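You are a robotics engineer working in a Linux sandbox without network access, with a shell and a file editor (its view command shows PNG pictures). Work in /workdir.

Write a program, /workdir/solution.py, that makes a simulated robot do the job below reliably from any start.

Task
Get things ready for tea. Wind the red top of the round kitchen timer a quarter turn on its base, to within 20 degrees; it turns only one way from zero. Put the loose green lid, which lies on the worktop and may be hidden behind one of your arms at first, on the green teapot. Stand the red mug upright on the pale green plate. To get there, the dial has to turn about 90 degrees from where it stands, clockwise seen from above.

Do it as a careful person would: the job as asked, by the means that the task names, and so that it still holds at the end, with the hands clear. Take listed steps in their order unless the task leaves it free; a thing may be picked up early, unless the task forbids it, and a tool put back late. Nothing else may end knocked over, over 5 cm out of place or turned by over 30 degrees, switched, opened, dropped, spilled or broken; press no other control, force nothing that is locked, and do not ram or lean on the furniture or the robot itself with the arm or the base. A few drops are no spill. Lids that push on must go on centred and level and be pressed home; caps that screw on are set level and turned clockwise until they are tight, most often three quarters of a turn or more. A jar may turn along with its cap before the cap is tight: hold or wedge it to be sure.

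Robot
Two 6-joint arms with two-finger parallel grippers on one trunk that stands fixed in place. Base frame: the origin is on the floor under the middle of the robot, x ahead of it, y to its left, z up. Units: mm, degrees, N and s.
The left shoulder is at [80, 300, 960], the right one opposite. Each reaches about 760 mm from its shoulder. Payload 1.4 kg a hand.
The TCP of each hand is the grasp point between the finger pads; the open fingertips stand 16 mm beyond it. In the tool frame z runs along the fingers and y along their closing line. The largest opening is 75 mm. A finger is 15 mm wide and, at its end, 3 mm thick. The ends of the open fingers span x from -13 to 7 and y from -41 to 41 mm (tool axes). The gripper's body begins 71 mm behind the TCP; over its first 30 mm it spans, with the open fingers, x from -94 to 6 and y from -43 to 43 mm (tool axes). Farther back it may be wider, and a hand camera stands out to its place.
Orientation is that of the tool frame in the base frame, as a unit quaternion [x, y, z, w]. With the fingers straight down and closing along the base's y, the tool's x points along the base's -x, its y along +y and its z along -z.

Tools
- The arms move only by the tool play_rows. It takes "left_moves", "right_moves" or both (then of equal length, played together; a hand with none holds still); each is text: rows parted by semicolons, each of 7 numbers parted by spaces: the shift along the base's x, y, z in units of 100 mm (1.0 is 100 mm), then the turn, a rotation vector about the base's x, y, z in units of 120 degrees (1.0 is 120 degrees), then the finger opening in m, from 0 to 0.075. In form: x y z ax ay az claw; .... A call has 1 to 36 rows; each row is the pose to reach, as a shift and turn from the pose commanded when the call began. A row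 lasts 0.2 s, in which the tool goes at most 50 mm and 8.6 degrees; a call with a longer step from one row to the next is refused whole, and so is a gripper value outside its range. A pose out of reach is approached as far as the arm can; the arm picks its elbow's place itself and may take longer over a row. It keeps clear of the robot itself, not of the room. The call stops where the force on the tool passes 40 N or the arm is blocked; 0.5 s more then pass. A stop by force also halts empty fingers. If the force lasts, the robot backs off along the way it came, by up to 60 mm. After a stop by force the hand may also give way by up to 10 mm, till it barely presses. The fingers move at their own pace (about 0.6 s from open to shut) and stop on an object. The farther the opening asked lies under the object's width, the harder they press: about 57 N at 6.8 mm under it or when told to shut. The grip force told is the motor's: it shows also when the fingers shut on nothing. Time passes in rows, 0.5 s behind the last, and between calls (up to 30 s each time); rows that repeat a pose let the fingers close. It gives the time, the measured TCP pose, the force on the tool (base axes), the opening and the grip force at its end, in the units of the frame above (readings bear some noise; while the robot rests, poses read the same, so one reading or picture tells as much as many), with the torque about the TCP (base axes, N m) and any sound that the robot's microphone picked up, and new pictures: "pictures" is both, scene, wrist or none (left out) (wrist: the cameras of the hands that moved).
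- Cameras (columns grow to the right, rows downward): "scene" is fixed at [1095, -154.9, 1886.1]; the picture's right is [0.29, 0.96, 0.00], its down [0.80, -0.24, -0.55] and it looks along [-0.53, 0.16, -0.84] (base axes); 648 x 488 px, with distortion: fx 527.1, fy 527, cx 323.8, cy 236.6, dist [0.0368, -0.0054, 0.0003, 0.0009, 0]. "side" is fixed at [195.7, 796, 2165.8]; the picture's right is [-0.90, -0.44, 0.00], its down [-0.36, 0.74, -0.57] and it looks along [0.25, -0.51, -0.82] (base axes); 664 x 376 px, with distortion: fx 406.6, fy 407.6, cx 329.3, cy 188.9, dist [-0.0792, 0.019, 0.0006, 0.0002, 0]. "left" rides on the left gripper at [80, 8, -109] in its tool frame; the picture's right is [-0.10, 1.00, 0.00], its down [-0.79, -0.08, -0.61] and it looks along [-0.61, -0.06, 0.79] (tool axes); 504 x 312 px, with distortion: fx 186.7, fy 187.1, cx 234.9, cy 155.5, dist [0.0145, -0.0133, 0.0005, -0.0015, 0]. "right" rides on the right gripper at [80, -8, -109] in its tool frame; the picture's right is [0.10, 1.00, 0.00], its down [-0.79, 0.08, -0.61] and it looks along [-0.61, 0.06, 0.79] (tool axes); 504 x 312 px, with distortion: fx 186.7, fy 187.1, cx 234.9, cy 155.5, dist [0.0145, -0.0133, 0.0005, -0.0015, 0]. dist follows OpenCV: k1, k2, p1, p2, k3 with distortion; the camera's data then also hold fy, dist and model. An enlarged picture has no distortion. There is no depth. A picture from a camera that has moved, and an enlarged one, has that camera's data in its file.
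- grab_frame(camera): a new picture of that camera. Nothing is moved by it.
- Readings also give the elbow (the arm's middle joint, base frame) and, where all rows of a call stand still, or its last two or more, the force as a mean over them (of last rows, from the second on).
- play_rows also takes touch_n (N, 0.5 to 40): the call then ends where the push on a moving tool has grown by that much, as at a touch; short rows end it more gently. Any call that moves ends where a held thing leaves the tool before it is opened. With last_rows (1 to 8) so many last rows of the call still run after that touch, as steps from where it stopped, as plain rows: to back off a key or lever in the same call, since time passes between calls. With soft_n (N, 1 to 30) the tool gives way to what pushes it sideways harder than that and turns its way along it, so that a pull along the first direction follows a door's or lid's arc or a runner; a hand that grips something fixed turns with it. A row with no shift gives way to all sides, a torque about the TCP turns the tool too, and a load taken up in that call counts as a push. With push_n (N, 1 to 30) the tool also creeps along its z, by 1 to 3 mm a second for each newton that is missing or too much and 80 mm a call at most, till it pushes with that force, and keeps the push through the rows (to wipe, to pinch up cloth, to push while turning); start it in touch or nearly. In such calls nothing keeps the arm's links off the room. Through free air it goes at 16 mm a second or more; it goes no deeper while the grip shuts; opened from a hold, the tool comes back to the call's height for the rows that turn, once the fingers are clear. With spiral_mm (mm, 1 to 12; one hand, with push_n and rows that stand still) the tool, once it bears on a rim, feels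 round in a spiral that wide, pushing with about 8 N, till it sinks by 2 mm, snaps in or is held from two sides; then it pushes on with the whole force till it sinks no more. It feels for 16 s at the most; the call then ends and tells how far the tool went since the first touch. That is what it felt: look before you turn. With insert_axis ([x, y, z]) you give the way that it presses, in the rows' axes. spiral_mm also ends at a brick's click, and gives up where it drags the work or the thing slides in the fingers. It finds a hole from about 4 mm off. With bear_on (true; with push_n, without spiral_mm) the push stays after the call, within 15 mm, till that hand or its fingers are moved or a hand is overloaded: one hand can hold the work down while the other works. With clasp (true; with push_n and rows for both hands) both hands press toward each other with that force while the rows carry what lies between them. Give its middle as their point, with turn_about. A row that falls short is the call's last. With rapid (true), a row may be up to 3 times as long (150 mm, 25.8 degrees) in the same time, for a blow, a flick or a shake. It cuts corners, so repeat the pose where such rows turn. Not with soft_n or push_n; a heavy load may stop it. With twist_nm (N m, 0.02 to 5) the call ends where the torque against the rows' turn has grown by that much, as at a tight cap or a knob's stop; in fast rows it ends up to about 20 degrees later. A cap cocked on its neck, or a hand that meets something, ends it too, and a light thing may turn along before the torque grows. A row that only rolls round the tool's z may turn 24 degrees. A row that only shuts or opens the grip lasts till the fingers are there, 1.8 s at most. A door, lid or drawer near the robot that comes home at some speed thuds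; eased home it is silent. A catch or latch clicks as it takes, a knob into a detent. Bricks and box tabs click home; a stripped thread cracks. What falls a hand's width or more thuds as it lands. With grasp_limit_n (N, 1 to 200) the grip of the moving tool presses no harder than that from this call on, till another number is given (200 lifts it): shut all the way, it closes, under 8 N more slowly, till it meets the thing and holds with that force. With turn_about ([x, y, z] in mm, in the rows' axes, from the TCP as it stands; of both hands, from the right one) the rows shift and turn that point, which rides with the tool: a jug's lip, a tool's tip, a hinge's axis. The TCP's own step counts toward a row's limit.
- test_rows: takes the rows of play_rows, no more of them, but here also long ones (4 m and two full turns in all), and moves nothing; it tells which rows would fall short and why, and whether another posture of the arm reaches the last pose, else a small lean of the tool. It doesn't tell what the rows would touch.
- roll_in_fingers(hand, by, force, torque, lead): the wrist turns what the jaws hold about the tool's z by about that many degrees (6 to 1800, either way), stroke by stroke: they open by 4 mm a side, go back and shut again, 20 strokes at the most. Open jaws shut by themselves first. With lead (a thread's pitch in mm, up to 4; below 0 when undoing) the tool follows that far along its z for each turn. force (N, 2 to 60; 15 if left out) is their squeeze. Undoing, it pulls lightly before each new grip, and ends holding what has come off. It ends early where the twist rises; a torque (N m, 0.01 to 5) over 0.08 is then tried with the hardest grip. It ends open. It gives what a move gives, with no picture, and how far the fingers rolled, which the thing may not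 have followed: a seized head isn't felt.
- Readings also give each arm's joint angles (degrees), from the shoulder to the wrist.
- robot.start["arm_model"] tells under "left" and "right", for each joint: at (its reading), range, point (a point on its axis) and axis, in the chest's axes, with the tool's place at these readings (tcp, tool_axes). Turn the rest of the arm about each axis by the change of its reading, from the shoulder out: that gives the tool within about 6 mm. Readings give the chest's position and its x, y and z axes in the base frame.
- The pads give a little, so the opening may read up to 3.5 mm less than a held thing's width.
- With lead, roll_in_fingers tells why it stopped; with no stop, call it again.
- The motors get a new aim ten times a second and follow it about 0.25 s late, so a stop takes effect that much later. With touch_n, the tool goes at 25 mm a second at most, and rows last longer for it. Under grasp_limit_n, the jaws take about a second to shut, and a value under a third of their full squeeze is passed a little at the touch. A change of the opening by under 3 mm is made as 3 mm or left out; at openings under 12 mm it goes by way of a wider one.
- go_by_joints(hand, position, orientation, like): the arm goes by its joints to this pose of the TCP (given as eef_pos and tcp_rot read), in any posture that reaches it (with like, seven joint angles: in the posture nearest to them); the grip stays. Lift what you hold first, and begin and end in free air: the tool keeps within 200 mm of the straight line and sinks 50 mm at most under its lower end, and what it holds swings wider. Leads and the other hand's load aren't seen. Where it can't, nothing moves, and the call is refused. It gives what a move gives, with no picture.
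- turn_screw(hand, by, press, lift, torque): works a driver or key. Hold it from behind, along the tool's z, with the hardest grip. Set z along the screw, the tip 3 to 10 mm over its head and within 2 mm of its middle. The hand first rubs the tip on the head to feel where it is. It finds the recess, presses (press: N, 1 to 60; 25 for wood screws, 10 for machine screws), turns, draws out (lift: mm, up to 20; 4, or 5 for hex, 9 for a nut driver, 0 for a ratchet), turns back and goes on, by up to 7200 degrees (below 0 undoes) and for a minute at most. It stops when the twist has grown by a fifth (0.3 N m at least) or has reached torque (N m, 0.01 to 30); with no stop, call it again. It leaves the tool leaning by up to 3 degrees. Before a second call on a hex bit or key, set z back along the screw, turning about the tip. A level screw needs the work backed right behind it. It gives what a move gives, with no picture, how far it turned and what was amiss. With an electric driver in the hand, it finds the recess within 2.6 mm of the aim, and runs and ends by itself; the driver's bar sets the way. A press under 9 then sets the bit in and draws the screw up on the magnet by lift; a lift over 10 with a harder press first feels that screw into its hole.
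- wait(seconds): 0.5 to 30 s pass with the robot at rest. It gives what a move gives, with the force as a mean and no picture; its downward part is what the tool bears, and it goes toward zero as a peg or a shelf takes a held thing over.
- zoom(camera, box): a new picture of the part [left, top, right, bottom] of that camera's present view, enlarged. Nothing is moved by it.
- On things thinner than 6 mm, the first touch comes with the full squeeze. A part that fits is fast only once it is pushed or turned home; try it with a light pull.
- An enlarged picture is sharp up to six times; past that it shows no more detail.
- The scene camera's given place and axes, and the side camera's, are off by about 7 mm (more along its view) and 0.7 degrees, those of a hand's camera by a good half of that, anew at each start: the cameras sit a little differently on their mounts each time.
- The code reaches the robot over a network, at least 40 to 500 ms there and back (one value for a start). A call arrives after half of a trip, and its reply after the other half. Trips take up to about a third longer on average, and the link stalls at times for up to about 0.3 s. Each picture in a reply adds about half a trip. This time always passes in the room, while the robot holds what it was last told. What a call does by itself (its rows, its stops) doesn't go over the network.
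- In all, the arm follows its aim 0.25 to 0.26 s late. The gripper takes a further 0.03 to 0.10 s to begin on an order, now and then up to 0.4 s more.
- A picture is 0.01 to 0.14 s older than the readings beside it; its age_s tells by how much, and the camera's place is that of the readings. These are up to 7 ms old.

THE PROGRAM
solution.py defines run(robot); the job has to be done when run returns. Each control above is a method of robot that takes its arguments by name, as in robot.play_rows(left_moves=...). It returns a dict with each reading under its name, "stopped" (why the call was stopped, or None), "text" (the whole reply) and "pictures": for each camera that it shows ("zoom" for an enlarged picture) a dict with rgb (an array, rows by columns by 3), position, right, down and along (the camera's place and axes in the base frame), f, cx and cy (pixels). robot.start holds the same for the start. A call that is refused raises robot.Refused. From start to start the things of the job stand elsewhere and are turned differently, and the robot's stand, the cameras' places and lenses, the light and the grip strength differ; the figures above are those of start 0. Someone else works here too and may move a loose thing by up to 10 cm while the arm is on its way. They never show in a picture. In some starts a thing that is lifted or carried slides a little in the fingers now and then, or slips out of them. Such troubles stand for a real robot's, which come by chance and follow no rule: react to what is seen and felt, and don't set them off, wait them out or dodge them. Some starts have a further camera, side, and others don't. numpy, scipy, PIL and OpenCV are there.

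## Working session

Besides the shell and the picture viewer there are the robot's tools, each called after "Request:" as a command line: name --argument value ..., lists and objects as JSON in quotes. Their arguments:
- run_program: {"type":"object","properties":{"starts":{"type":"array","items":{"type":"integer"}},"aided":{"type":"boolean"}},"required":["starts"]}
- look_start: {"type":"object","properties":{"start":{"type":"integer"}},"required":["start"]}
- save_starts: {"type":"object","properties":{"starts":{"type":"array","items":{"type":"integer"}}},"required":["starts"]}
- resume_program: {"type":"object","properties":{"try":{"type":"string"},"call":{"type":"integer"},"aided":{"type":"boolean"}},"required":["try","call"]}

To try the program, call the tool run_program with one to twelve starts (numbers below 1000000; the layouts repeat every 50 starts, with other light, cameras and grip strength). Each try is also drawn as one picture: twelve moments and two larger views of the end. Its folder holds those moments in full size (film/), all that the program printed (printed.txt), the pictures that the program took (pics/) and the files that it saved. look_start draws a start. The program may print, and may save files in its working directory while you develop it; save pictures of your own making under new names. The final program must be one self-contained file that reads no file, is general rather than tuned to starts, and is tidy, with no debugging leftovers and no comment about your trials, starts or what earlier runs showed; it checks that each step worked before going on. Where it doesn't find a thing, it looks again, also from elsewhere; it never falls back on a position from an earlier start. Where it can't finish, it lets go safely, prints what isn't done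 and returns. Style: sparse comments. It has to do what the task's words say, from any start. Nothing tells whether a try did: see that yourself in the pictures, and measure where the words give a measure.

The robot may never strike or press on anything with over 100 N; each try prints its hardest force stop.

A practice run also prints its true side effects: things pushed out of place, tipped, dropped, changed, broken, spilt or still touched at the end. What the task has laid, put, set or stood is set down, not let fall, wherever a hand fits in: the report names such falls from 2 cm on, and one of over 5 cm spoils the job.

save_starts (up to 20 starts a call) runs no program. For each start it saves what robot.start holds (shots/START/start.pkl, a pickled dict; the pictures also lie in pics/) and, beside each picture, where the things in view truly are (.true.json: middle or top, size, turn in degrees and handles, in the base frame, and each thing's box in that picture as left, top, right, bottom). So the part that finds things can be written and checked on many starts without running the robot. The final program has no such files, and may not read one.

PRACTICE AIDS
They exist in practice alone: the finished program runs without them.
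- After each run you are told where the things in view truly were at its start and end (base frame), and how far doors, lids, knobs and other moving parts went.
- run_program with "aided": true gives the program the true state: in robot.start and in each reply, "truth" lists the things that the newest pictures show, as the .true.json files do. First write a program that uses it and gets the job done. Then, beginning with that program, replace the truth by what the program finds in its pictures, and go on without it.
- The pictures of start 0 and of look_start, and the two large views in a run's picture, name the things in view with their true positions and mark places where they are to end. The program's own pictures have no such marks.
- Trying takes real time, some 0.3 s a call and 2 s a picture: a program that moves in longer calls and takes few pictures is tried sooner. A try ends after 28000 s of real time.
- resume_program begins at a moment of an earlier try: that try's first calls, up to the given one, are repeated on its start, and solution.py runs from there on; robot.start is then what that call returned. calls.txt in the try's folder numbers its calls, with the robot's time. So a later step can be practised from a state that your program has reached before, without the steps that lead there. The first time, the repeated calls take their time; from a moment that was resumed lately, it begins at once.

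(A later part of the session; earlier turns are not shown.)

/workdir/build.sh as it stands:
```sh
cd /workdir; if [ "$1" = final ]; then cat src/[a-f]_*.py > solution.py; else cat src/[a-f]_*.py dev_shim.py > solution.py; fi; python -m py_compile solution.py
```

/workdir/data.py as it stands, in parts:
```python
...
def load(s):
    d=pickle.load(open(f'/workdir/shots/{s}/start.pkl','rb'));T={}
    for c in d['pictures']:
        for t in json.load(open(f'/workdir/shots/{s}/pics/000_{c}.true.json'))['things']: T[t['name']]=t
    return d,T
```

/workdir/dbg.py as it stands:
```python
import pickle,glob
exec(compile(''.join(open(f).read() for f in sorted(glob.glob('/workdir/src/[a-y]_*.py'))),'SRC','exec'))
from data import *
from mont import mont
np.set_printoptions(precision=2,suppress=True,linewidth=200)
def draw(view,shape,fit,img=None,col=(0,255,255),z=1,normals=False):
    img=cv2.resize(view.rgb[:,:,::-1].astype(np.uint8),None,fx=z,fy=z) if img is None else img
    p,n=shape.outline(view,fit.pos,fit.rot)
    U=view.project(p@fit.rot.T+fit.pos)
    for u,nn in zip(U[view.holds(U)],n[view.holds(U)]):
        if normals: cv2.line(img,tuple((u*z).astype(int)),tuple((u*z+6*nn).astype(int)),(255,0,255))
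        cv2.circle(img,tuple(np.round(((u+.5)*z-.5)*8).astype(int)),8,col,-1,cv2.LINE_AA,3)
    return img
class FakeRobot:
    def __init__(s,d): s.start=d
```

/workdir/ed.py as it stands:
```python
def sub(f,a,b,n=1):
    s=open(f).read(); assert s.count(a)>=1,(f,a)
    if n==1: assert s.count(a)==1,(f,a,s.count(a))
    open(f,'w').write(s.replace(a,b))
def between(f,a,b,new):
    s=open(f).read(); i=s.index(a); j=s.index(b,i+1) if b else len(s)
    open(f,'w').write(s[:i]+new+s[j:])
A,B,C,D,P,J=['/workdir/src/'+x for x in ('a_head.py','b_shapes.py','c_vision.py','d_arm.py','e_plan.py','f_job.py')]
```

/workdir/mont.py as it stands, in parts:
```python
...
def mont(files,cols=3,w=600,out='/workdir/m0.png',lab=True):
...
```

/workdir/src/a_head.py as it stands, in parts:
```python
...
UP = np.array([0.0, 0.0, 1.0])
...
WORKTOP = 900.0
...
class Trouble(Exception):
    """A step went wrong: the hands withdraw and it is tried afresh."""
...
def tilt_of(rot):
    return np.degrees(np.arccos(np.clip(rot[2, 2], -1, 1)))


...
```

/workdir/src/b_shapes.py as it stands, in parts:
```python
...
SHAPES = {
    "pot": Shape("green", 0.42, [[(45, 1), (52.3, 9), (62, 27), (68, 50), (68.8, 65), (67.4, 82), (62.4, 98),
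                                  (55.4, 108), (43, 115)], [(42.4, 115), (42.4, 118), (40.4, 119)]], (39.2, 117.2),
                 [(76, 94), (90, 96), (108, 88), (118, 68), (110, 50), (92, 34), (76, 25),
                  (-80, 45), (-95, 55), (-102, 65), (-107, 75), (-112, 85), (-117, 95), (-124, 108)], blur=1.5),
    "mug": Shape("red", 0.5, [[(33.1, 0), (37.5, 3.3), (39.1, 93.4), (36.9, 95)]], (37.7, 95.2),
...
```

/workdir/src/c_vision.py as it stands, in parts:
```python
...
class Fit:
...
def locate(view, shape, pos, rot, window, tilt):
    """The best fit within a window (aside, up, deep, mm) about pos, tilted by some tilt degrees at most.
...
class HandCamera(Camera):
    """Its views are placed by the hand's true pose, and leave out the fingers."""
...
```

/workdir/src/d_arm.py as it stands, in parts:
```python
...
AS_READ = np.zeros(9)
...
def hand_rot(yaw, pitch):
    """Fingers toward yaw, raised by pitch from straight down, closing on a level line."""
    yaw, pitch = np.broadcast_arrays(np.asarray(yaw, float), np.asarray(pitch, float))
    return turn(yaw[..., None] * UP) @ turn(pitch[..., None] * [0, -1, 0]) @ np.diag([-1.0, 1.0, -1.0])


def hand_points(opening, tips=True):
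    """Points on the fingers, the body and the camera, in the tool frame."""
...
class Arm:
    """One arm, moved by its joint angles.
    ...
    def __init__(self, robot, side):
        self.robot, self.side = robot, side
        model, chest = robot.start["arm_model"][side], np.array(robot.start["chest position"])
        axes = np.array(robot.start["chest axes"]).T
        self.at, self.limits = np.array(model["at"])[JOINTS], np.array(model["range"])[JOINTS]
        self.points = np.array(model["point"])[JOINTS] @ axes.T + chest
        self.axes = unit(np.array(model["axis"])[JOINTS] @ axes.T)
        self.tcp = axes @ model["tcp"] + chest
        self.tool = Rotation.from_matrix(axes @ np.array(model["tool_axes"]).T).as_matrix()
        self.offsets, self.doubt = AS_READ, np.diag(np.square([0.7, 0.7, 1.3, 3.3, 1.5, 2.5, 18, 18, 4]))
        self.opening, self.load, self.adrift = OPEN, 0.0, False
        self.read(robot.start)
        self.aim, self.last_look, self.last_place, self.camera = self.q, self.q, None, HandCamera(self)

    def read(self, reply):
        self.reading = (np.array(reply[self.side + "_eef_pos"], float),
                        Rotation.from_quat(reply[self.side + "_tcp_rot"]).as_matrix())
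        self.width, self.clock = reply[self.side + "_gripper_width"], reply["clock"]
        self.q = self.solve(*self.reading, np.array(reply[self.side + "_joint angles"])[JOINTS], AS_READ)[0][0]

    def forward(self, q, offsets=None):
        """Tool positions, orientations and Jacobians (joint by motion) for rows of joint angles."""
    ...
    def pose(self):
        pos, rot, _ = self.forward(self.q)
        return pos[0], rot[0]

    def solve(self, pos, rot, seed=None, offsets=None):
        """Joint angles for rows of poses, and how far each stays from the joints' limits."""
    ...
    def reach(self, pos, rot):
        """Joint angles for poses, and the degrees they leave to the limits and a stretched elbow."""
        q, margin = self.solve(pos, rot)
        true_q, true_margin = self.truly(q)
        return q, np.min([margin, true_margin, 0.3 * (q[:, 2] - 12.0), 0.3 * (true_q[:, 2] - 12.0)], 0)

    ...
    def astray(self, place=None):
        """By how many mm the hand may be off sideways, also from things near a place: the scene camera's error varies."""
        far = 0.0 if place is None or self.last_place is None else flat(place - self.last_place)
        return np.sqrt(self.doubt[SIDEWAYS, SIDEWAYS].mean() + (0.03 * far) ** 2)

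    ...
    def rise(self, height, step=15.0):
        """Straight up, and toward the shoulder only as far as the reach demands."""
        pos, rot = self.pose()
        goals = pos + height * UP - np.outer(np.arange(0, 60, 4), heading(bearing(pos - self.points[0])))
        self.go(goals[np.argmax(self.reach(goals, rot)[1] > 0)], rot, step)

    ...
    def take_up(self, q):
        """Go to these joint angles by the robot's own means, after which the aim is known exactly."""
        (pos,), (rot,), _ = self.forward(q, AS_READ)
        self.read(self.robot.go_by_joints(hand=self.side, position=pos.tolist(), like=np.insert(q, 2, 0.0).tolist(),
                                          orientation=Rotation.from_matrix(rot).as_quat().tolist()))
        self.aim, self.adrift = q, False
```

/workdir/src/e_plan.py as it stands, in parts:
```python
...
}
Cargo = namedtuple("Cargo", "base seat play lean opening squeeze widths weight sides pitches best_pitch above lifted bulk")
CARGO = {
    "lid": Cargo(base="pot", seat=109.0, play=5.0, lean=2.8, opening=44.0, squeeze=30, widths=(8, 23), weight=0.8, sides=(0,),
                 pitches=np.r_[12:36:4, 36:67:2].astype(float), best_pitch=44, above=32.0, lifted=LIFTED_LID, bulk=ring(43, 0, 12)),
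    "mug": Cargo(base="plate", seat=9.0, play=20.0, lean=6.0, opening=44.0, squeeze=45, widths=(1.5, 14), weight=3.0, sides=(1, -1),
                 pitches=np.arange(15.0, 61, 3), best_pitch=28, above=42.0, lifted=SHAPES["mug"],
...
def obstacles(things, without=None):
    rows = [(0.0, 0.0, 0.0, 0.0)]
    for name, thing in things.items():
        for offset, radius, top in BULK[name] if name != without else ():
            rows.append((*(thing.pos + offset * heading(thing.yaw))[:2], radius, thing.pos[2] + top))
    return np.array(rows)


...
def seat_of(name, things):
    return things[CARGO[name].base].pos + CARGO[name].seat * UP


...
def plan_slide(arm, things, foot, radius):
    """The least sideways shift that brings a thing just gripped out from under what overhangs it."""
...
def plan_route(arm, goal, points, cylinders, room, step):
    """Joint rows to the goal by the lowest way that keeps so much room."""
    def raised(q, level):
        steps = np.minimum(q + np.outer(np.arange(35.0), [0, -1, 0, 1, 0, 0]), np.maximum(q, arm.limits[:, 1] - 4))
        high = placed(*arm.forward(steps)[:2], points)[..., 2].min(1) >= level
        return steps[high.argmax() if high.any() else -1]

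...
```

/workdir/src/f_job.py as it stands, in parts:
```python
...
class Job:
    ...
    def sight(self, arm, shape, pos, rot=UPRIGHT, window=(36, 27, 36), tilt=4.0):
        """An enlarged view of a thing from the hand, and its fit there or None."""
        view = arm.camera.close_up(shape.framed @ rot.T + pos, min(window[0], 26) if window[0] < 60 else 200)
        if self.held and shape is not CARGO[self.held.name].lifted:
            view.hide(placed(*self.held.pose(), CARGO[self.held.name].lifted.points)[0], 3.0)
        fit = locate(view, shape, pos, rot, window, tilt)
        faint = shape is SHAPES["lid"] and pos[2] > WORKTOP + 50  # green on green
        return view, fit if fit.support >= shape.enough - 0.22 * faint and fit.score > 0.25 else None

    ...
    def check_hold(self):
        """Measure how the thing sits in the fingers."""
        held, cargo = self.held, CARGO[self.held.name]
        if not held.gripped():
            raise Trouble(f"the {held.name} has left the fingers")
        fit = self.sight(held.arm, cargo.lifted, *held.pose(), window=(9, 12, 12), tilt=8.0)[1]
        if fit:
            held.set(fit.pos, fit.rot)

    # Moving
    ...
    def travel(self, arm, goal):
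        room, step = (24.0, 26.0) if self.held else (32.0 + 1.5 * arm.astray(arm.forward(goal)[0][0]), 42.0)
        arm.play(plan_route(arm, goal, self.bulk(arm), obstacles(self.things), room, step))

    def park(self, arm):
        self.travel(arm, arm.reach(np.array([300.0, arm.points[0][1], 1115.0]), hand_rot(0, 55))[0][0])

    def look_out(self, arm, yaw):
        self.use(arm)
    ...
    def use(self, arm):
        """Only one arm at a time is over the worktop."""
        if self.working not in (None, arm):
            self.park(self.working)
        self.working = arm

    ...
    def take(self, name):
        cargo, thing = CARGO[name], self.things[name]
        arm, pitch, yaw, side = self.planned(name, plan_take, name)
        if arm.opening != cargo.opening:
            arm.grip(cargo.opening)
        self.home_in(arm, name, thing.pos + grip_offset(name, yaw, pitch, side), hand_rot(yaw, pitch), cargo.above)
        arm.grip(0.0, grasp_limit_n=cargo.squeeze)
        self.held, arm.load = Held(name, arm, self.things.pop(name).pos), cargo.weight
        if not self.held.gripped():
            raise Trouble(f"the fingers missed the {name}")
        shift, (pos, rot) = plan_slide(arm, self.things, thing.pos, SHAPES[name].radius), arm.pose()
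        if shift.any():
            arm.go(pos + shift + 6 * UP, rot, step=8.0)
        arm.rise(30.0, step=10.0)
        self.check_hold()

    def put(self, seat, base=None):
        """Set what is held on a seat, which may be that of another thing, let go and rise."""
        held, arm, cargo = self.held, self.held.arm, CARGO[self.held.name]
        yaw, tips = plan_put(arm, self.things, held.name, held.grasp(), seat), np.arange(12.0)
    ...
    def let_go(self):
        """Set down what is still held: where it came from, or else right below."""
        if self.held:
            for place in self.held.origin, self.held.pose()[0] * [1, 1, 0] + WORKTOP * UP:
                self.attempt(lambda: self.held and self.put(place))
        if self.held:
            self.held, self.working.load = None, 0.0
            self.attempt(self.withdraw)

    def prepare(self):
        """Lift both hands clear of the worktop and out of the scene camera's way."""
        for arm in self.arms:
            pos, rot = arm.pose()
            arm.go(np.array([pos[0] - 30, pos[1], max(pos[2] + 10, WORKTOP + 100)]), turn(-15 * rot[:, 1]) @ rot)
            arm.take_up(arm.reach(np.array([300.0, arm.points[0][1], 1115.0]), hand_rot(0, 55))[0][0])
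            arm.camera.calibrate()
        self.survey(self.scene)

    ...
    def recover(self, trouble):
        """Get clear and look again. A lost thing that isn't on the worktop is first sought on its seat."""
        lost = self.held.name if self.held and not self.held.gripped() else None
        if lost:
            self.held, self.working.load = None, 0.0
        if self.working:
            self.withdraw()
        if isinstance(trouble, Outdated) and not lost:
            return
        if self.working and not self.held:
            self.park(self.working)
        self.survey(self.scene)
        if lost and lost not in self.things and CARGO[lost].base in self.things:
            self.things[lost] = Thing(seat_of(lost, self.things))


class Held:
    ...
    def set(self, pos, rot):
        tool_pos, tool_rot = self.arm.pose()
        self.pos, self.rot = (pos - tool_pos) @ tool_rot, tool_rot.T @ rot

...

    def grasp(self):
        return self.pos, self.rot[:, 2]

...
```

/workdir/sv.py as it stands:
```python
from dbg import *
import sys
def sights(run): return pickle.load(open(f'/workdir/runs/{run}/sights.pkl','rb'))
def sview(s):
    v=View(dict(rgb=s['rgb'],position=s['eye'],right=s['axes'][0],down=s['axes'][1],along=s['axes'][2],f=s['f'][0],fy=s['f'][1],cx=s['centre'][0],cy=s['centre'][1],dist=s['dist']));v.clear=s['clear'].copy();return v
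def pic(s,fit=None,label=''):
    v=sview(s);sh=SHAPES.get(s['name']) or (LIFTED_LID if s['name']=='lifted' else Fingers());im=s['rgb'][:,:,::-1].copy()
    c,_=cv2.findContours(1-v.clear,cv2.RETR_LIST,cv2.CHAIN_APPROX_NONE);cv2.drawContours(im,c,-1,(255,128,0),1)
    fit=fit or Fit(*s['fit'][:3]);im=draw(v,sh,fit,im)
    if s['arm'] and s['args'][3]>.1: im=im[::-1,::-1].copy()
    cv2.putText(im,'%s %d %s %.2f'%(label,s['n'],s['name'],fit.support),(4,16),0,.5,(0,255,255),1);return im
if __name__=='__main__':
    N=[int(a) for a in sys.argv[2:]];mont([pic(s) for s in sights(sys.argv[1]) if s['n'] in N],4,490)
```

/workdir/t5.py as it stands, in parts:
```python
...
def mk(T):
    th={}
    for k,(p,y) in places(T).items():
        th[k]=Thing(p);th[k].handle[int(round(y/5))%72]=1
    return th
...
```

View /workdir/m0.png

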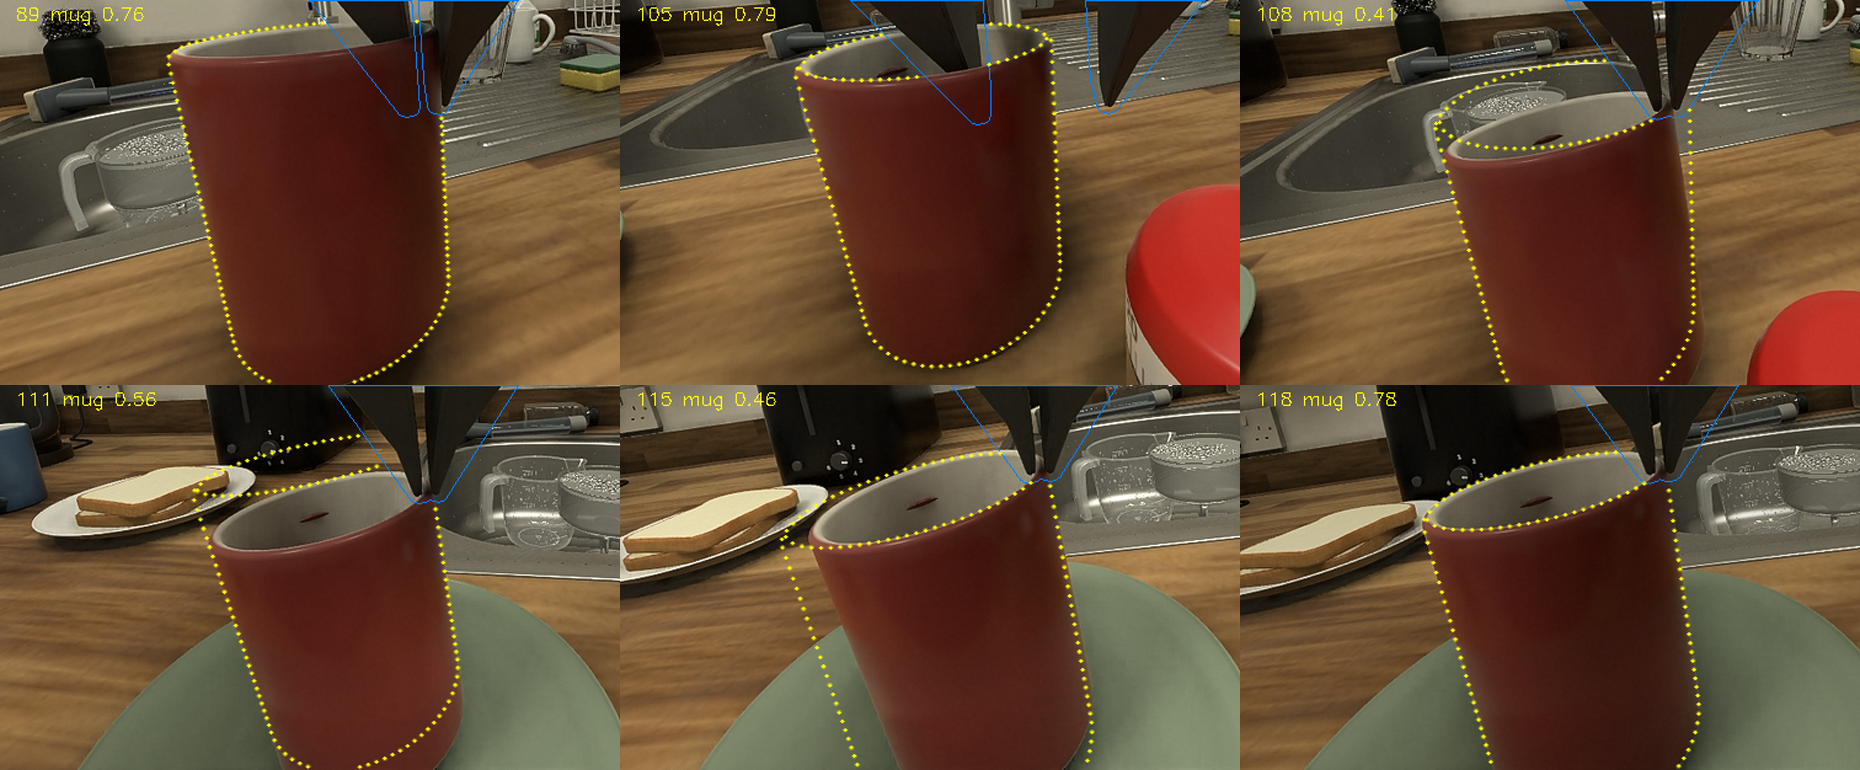

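```bash
cd /workdir && sed -n '95,97p' runs/030_start10/calls.txt | cut -c1-900; python - <<'E'
from t5 import *
d,T=load(10);a=Arm(FakeRobot(d),'right');th=mk(T)
for t in th.values(): t.pos[2]=900; t.pos[:2]+=[20,-10]
th['lid'].pos=seat_of('lid',th)
a.offsets=np.array([0.,0.2,0.4,2.2,-0.8,-1.1,17.,-11.1,2.4]);a.doubt=np.eye(9);a.q=np.array([14.,29,54,49,93,3]);a.last_place=th['pot'].pos;a.opening=44
g=a.reach(np.array([300.0, a.points[0][1], 1115.0]), hand_rot(0, 55))[0][0]
room=32+1.5*a.astray(a.forward(g)[0][0]);print(room,g)
R=plan_route(a,g,hand_points(44),obstacles(th),room,42)
print(np.c_[R,a.forward(R,AS_READ)[0]])
E
```

```text
95 163.1 s play_rows
96 164.0 s go_by_joints
97 165.9 s play_rows
46.68095807793054 [  7.1  -45.71 114.79  53.32  96.61   5.18]
[[  14.     27.21   54.     50.79   93.      3.    568.88 -179.62 1097.89]
 [  14.     24.89   54.     53.11   93.      3.    555.57 -182.94 1111.95]
 [  14.     24.     54.     54.     93.      3.    550.3  -184.25 1117.2 ]
 [  13.59   19.85   57.62   53.96   93.21    3.13  534.87 -192.24 1127.95]
 [  12.77   11.55   64.86   53.88   93.64    3.39  502.35 -207.84 1145.55]
 [  11.95    3.25   72.09   53.8    94.07    3.65  468.26 -222.74 1157.76]
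 [  11.12   -5.05   79.33   53.72   94.5     3.91  433.39 -236.74 1164.5 ]
 [  10.3   -13.34   86.57   53.64   94.93    4.17  398.55 -249.65 1165.76]
 [   9.48  -21.64   93.8    53.56   95.36    4.43  364.53 -261.37 1161.67]
 [   8.66  -29.94  101.04   53.48   95.79    4.69  332.12 -271.81 1152.46]
 [   7.84  -38.24  108.28   53.39   96.22    4.95  302.07 -280.95 1138.5 ]
 [   7.3   -43.63  112.98   53.34   96.5     5.12  284.13 -286.22 1127.07]
 [   7.1   -45.71  114.79   53.32   96.61    5.18  277.62 -288.1  1122.21]
 [   7.1   -45.71  114.79   53.32   96.61    5.18  277.62 -288.1  1122.21]]
```

```bash
cd /workdir && cat > solution.py <<'E'
def run(robot):
    print(robot.start["text"][:1500])
E
```

```text
(no output)
```

Request:
resume_program --try "runs/030_start10" --call 95

```text
start 10: the program ran to its end; ended at 163 s after 0 calls; force stops 0; side effects: none; picture: runs/031_start10/film.png
truly, at the start (base frame, mm): dial middle [488.0, 24.0, 948.0], turned to 0.0 degrees (shut 0.0, open 355.0); teapot lid middle [659.0, -387.0, 920.0], turned 69.0 degrees; teapot middle [585.0, -176.0, 959.0], turned -90.0 degrees; mug middle [631.0, 202.0, 947.0], turned 32.0 degrees; side plate middle [586.0, 454.0, 910.0], turned -106.0 degrees; kitchen timer middle [488.0, 24.0, 917.0], turned -66.0 degrees
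truly, at the end (base frame, mm): dial middle [488.0, 23.0, 948.0], turned to 88.5 degrees (shut 0.0, open 355.0); teapot lid middle [588.0, -179.0, 1029.0], turned 84.0 degrees; teapot middle [585.0, -176.0, 959.0], turned -90.0 degrees; mug middle [631.0, 202.0, 947.0], turned 32.0 degrees; side plate middle [586.0, 454.0, 910.0], turned -106.0 degrees; kitchen timer middle [488.0, 23.0, 917.0], turned -67.0 degrees
truly, parts that move: dial turns from 0 (shut) to 355 (open) degrees: 0 at the start, 0 to 97.2 on the way, 88.5 at the end
clock: 163.1
left_eef_pos: [280.1, 308.6, 1124.2]
left_tcp_rot: [0.023, 0.878, 0.006, 0.478]
left_force: [-0.6, -0.9, -1.6]
left_torque: [-0.01, -0.01, 0.02]
left_gripper_width: 44.0
left_finger_force: 0.1
left_joint angles: [-4.6, -44.6, 0.0, 113.7, 53.8, 85.5, -5.1]
left_elbow: [-105.1, 286.9, 1148.0]
right_eef_pos: [181.4, -296.8, 1167.3]
right_tcp_rot: [-0.003, 0.875, 0.01, 0.485]
right_force: [-0.2, -0.3, 2.0]
right_torque: [-0.01, 0.03, -0.11]
right_gripper_width: 43.8
right_finger_force: 0.1
right_joint angles: [-4.1, -53.3, 0.0, 98.8, 76.6, 85.4, -2.0]
right_elbow: [-130.9, -285.9, 1118.1]
right hand out of reach, approached as far as the arm can: row 18 (row 18: the arm can't take that pose from this posture; short by 4.0 mm and 0.0 degrees)
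right joints allow a turn about the tool's z of: [0.0, 0.0]
chest position: [0.1, 0.1, 959.8]
chest axes: [[1.0, 0.0, 0.0], [0.0, 1.0, 0.0], [0.0, 0.0, 1.0]]
```

```bash
cd /workdir && python - <<'E'
from ed import *
sub(D,'''        self.aim, self.last_look, self.last_place, self.camera = self.q, self.q, None, HandCamera(self)
''','''        self.aim, self.last_look, self.last_place, self.camera = self.q, self.q, None, HandCamera(self)
        self.parked = self.solve([300.0, self.points[0][1], 1115.0], hand_rot(0, 55))[0][0]
''')
sub(J,'''    def park(self, arm):
        self.travel(arm, arm.reach(np.array([300.0, arm.points[0][1], 1115.0]), hand_rot(0, 55))[0][0])

''','')
sub(J,'self.park(self.working)\n        self.working = arm','self.travel(self.working, self.working.parked)\n        self.working = arm')
sub(J,'''        if self.working and not self.held:
            self.park(self.working)
''','''        if self.working and not self.held:
            self.travel(self.working, self.working.parked)
''')
sub(J,'arm.take_up(arm.reach(np.array([300.0, arm.points[0][1], 1115.0]), hand_rot(0, 55))[0][0])','arm.take_up(arm.parked)')
sub(P,'''        steps = np.minimum(q + np.outer(np.arange(35.0), [0, -1, 0, 1, 0, 0]), np.maximum(q, arm.limits[:, 1] - 4))
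''','''        lifts = np.arange(np.clip(q[1] + 35, 1, 35))  # leaning farther back, the wrist would near the shoulder's axis
        steps = np.minimum(q + np.outer(lifts, [0, -1, 0, 1, 0, 0]), np.maximum(q, arm.limits[:, 1] - 4))
''')
# hold
sub(P,'squeeze widths weight sides','squeeze widths slide weight sides')
sub(P,'widths=(8, 23), weight','widths=(8, 23), slide=12, weight')
sub(P,'widths=(1.5, 14), weight','widths=(1.5, 14), slide=33, weight')
sub(J,'window=(9, 12, 12), tilt=8.0)[1]','window=(12, cargo.slide, 12), tilt=8.0)[1]')
sub(J,'min(window[0], 26) if window[0] < 60 else 200','min(max(window), 26) if window[0] < 60 else 200')
sub(J,'''        arm.rise(30.0, step=10.0)
        self.check_hold()
''','''        arm.rise(30.0, step=10.0)
        self.check_hold()
        if np.linalg.norm(self.held.pos - grip) > 11 or arm.width < width - 2.5:
            self.put(self.held.below())
            raise Trouble(f"the {name} slides in the fingers")
''')
sub(J,'''        shift, (pos, rot) = plan_slide(''','''        grip, width = self.held.pos, arm.width
        shift, (pos, rot) = plan_slide(''')
sub(J,'self.held.origin, self.held.pose()[0] * [1, 1, 0] + WORKTOP * UP:','self.held.origin, self.held.below():')
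sub(J,'''    def grasp(self):''','''    def below(self):
        return np.r_[self.pose()[0][:2], WORKTOP]

    def grasp(self):''')
E
sed -i "s/if extra or r.get('stopped'): say(.*/if extra or r.get('stopped') or any('out of reach' in x for x in r): say('      !!', s.n, name, r.get('stopped'), extra, [(x, r[x]) for x in r if 'reach' in x or 'width' in x])/" dev_shim.py; sh build.sh
cat > t41.py <<'E'
from sv import *
import glob
for r in sorted(glob.glob('runs/0[23][7-90]*/sights.pkl')):
    run=r.split('/')[1]
    for s in sights(run):
        if s['held']=='mug' and s['name']=='mug':
            f=locate(sview(s),SHAPES['mug'],s['args'][0],s['args'][1],(12,33,12),8.0)
            d=f.pos-s['fit'][0]
            if np.linalg.norm(d)>2 or f.support<.62: print(run,s['n'],'old %.2f'%s['fit'][2],s['fit'][0]-s['args'][0],'new %.2f'%f.support,f.pos-s['args'][0],'tilt %.0f'%tilt_of(f.rot),s['T']['mug']['tilt'])
E
python t41.py
```

```text
020_start17 95 old 0.66 [-4.49 -5.12 -8.4 ] new 0.80 [ -5.98  -5.7  -21.4 ] tilt 7 7
020_start17 98 old 0.60 [  1.75   2.27 -14.27] new 0.60 [  1.75   2.27 -14.27] tilt 0 2
027_start36 150 old 0.37 [-1.25 -1.87 -1.31] new 0.50 [ 0.69 -2.83 -4.43] tilt 5 1
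027_start36 153 old 0.59 [ 0.75 -0.75 -1.24] new 0.59 [ 0.75 -0.75 -1.24] tilt 2 2
028_start36 101 old 0.41 [-18.08  12.89  13.44] new 0.41 [-18.08  12.89  13.44] tilt 13 1
028_start36 104 old 0.60 [ 0.17 -1.78  1.29] new 0.60 [ 0.17 -1.78  1.29] tilt 2 2
030_start6 108 old 0.41 [ -3.51  -2.28 -16.43] new 0.82 [ -9.39  -4.8  -28.  ] tilt 9 10
030_start6 111 old 0.56 [  1.5   -5.61 -12.19] new 0.70 [  3.78  -5.42 -25.68] tilt 5 7
030_start6 115 old 0.46 [-14.35  -4.8  -15.64] new 0.86 [  1.26  -5.6  -19.44] tilt 4 4
```

```bash
cd /workdir && (python t33.py 11 250 > /tmp/a.txt & python t33.py 12 250 > /tmp/b.txt; wait); cat /tmp/a.txt /tmp/b.txt | sort -k4,4 -k3,3n
```

```text
11 234 10 lid [-88.13  42.26] [ 570.87 -344.74] gap 33 dist [822, 512] ['lift lid']
12 93 16 lid [24.85 63.27] [ 504.85 -383.73] gap 20 dist [815, 452] ['lift lid']
12 140 18 lid [-63.74  60.76] [ 581.26 -329.24] gap 19 dist [817, 522] ['lift lid']
12 200 18 lid [-42.53  90.14] [ 602.47 -299.86] gap 12 dist [808, 542] ['lid', 'lift lid']
11 109 19 lid [-31.06  61.48] [ 594.94 -332.52] gap 16 dist [828, 535] ['lift lid']
11 152 20 lid [-64.84  73.47] [ 572.16 -301.53] gap 8 dist [790, 512] ['lift lid']
11 236 20 lid [ 6.91 80.64] [ 643.91 -294.36] gap 25 dist [833, 583] ['lid']
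11 219 37 lid [ 3.26 94.27] [ 671.26 -249.73] gap 20 dist [822, 613] ['lift lid']
12 82 37 lid [-14.73  97.27] [ 653.27 -246.73] gap 17 dist [806, 595] ['lift lid']
12 162 4 mug [ 72.01 -43.76] [570.57 154.64] gap 46 dist [530, 683] ['stroke']
11 223 15 mug [ 79.89 -57.76] [596.2  102.27] gap 5 dist [571, 670] ['stroke']
12 210 17 mug [ 30.49 -60.5 ] [706.71 136.21] gap 76 dist [667, 780] ['mug']
11 168 20 mug [-68.33 -43.69] [573.47 133.64] gap 45 dist [539, 671] ['stroke']
11 28 24 mug [  5.96 -91.01] [537.52 154.82] gap 44 dist [498, 659] ['stroke']
11 41 27 mug [ 16.48 -78.47] [685.12  37.71] gap 37 dist [677, 710] ['mug']
12 236 13 pot [-23.12  79.45] [583.66 -20.55] gap 6 dist [613, 593] ['stroke']
12 36 17 pot [48.98 52.25] [722.96 -46.43] gap 141 dist [748, 709] ['lid']
12 68 17 pot [63.47 18.83] [737.46 -79.85] gap 161 dist [776, 712] ['lid']
12 42 20 pot [ 51.74 -53.71] [ 636.74 -232.71] gap 17 dist [785, 580] ['lift lid']
12 172 23 pot [ -2.44 -78.  ] [ 621.4  -202.99] gap 34 dist [753, 569] ['lid']
12 88 24 pot [ 10.2  -83.14] [ 599.94 -230.13] gap 17 dist [756, 544] ['lid']
12 81 36 pot [  7.83 -98.1 ] [ 666.4  -276.56] gap 11 dist [836, 606] ['lift lid']
12 49 20 timer [ 16.22 -68.71] [641.22 -37.71] gap 26 dist [672, 637] ['stroke']
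12 156 36 timer [90.91 10.92] [701.91  38.92] gap 56 dist [692, 725] ['stroke']
```

```bash
cd /workdir && python - <<'E'
from sv import *
S=[s for s in sights('028_start36') if s['n'] in (98,101,104,107) and s['name']=='mug']+[s for s in sights('027_start36') if s['n'] in (150,153) and s['name']=='mug']
ims=[]
for s in S:
    ims.append(pic(s)); 
    if s['held']: ims.append(pic(s,Fit(s['args'][0],s['args'][1]),'exp'))
mont(ims,4,480)
E
```

```text
(no output)
```

View /workdir/m0.png

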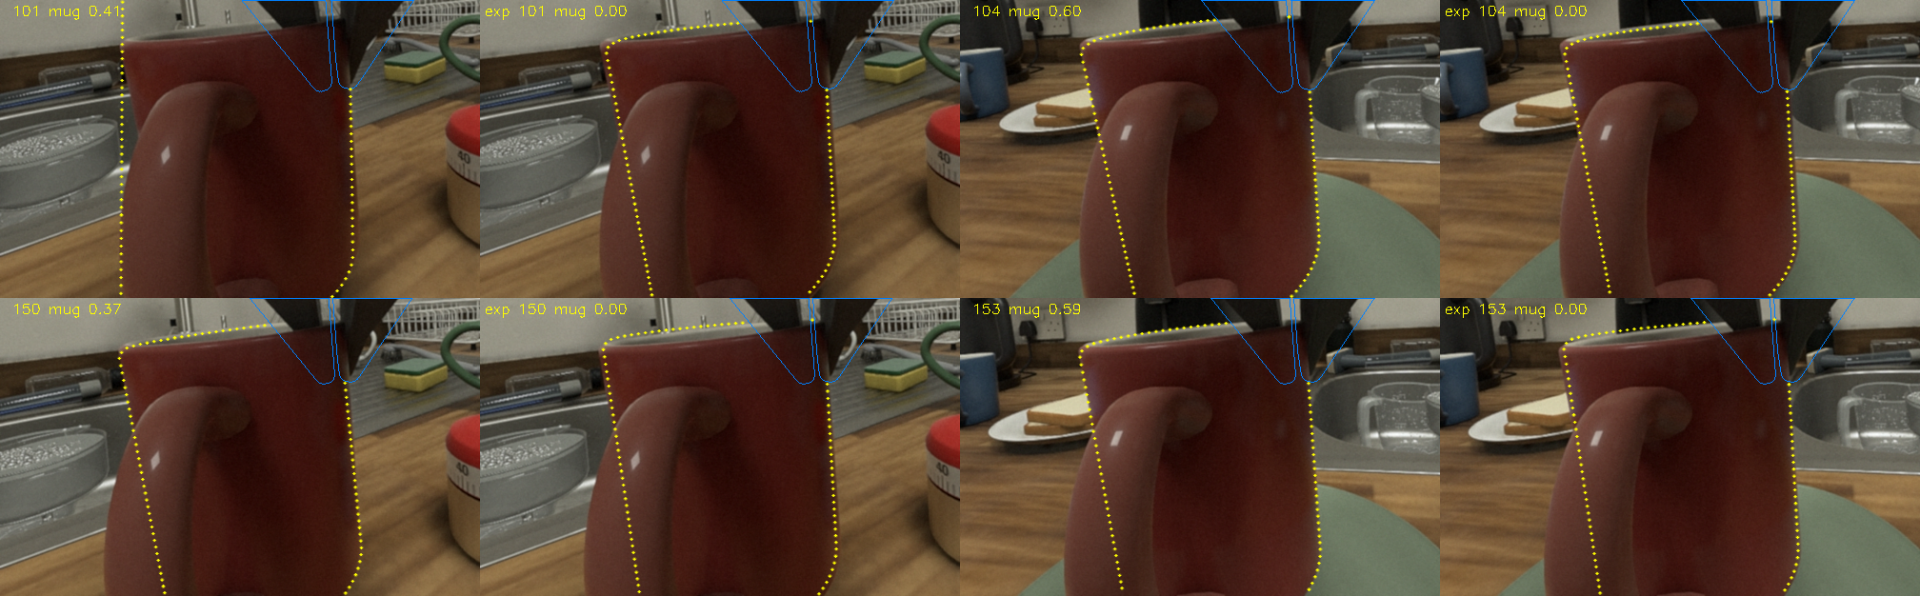

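```bash
cd /workdir && python - <<'E'
from ed import *
sub(J,'''        if fit:
            held.set(fit.pos, fit.rot)''','''        if fit and (fit.support > 0.66 or np.linalg.norm(fit.pos - held.pose()[0]) < 6):
            held.set(fit.pos, fit.rot)''')
E
sh build.sh; cat > t42.py <<'E'
import glob,re,sys,numpy as np
np.set_printoptions(precision=1,suppress=True,linewidth=200)
vec=lambda s:np.array(s.split(),float)
R={}
for f in sorted(glob.glob(f'runs/{sys.argv[1]}*/trace.txt')):
    L=open(f).read().split('\n')
    for i,l in enumerate(L):
        if 'grip 0.0' in l:
            see=next(x for x in L[i::-1] if ' wrist off' in x);j=next(k for k in range(i,0,-1) if ' play ' in L[k])
            n=0
            while L[j-n].rstrip().endswith('W'): n+=1
            name=see.split('see ')[1].split()[0]
            R.setdefault(name,[]).append(np.r_[vec(re.search(r'err \[(.*?)\]',L[j])[1]),vec(re.search(r'off \[(.*?)\]',see)[1]),n,float(l.split('->')[1].split()[0])])
for k,v in R.items():
    v=np.array(v);print(k,len(v),'mean',v.mean(0),'sd',v.std(0),'max',np.abs(v).max(0))
    if k!='timer': print(v)
E
python t42.py 030
```

```text
timer 21 mean [-0.6 -0.1 -0.8  0.1 -0.5  0.2  1.1 60.9] sd [0.5 0.5 0.8 0.5 0.6 0.4 0.3 0.2] max [ 1.4  1.1  1.9  1.   1.5  1.   2.  61.2]
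lid 13 mean [-0.3  0.  -0.4  0.6  0.2  0.2  1.4 18.8] sd [0.6 0.4 1.4 0.9 1.2 0.5 0.6 0.1] max [ 1.2  0.8  3.9  2.3  2.3  1.1  3.  19.1]
[[ 1.2 -0.   3.9  0.5 -0.1 -0.1  3.  18.7]
 [-0.2  0.4 -0.8  1.   1.4 -0.3  1.  18.7]
 [-0.4  0.1 -1.5  1.8  0.5 -0.3  1.  18.9]
 [ 0.3  0.2 -1.4  0.7  2.3  0.2  1.  18.7]
 [-0.8  0.8 -1.1 -0.5  1.8  0.7  1.  18.9]
 [-0.8 -0.  -0.4 -0.5 -1.1  0.7  2.  18.9]
 [-0.7 -0.1 -1.8 -0.5 -0.   0.8  1.  18.9]
 [-0.8 -0.7 -0.7  0.4 -0.3  0.6  1.  18.9]
 [-0.5 -0.  -0.9  1.1  1.1 -0.1  1.  18.7]
 [-0.4 -0.   0.5 -0.2 -1.6  1.1  2.  19.1]
 [-0.4  0.2  0.2 -0.3  0.2  0.5  2.  18.8]
 [ 0.5 -0.7 -0.5  1.8 -1.4 -0.   1.  18.9]
 [-0.4  0.2 -0.8  2.3 -0.7 -0.8  1.  18.8]]
mug 10 mean [-0.2  0.1 -0.9  0.3 -0.1 -0.5  1.7  7.1] sd [0.9 0.4 0.6 0.6 1.1 0.4 0.8 0.6] max [2.3 0.6 1.9 1.6 2.3 1.  3.  8.3]
[[ 2.3  0.4 -0.1 -0.1  1.3 -0.5  3.   6.6]
 [-0.8 -0.5 -1.3  0.  -1.   0.1  2.   6.3]
 [-0.   0.1  0.1  0.1  0.4  0.1  1.   6.7]
 [-1.   0.2 -0.7 -0.4 -1.4 -0.7  2.   6.7]
 [-0.3 -0.6 -1.8  1.6 -2.3 -1.   2.   7.7]
 [-0.5  0.3 -0.4  1.3  0.3 -0.5  1.   7.2]
 [-0.5  0.2 -1.9  0.1  0.4 -0.5  1.   6.4]
 [-0.2  0.5 -1.4  0.1  0.9 -0.2  3.   8.3]
 [-0.9  0.5 -0.7  0.   0.3 -0.7  1.   7.4]
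 [-0.  -0.3 -0.8  0.4 -0.  -1.   1.   7.6]]
```

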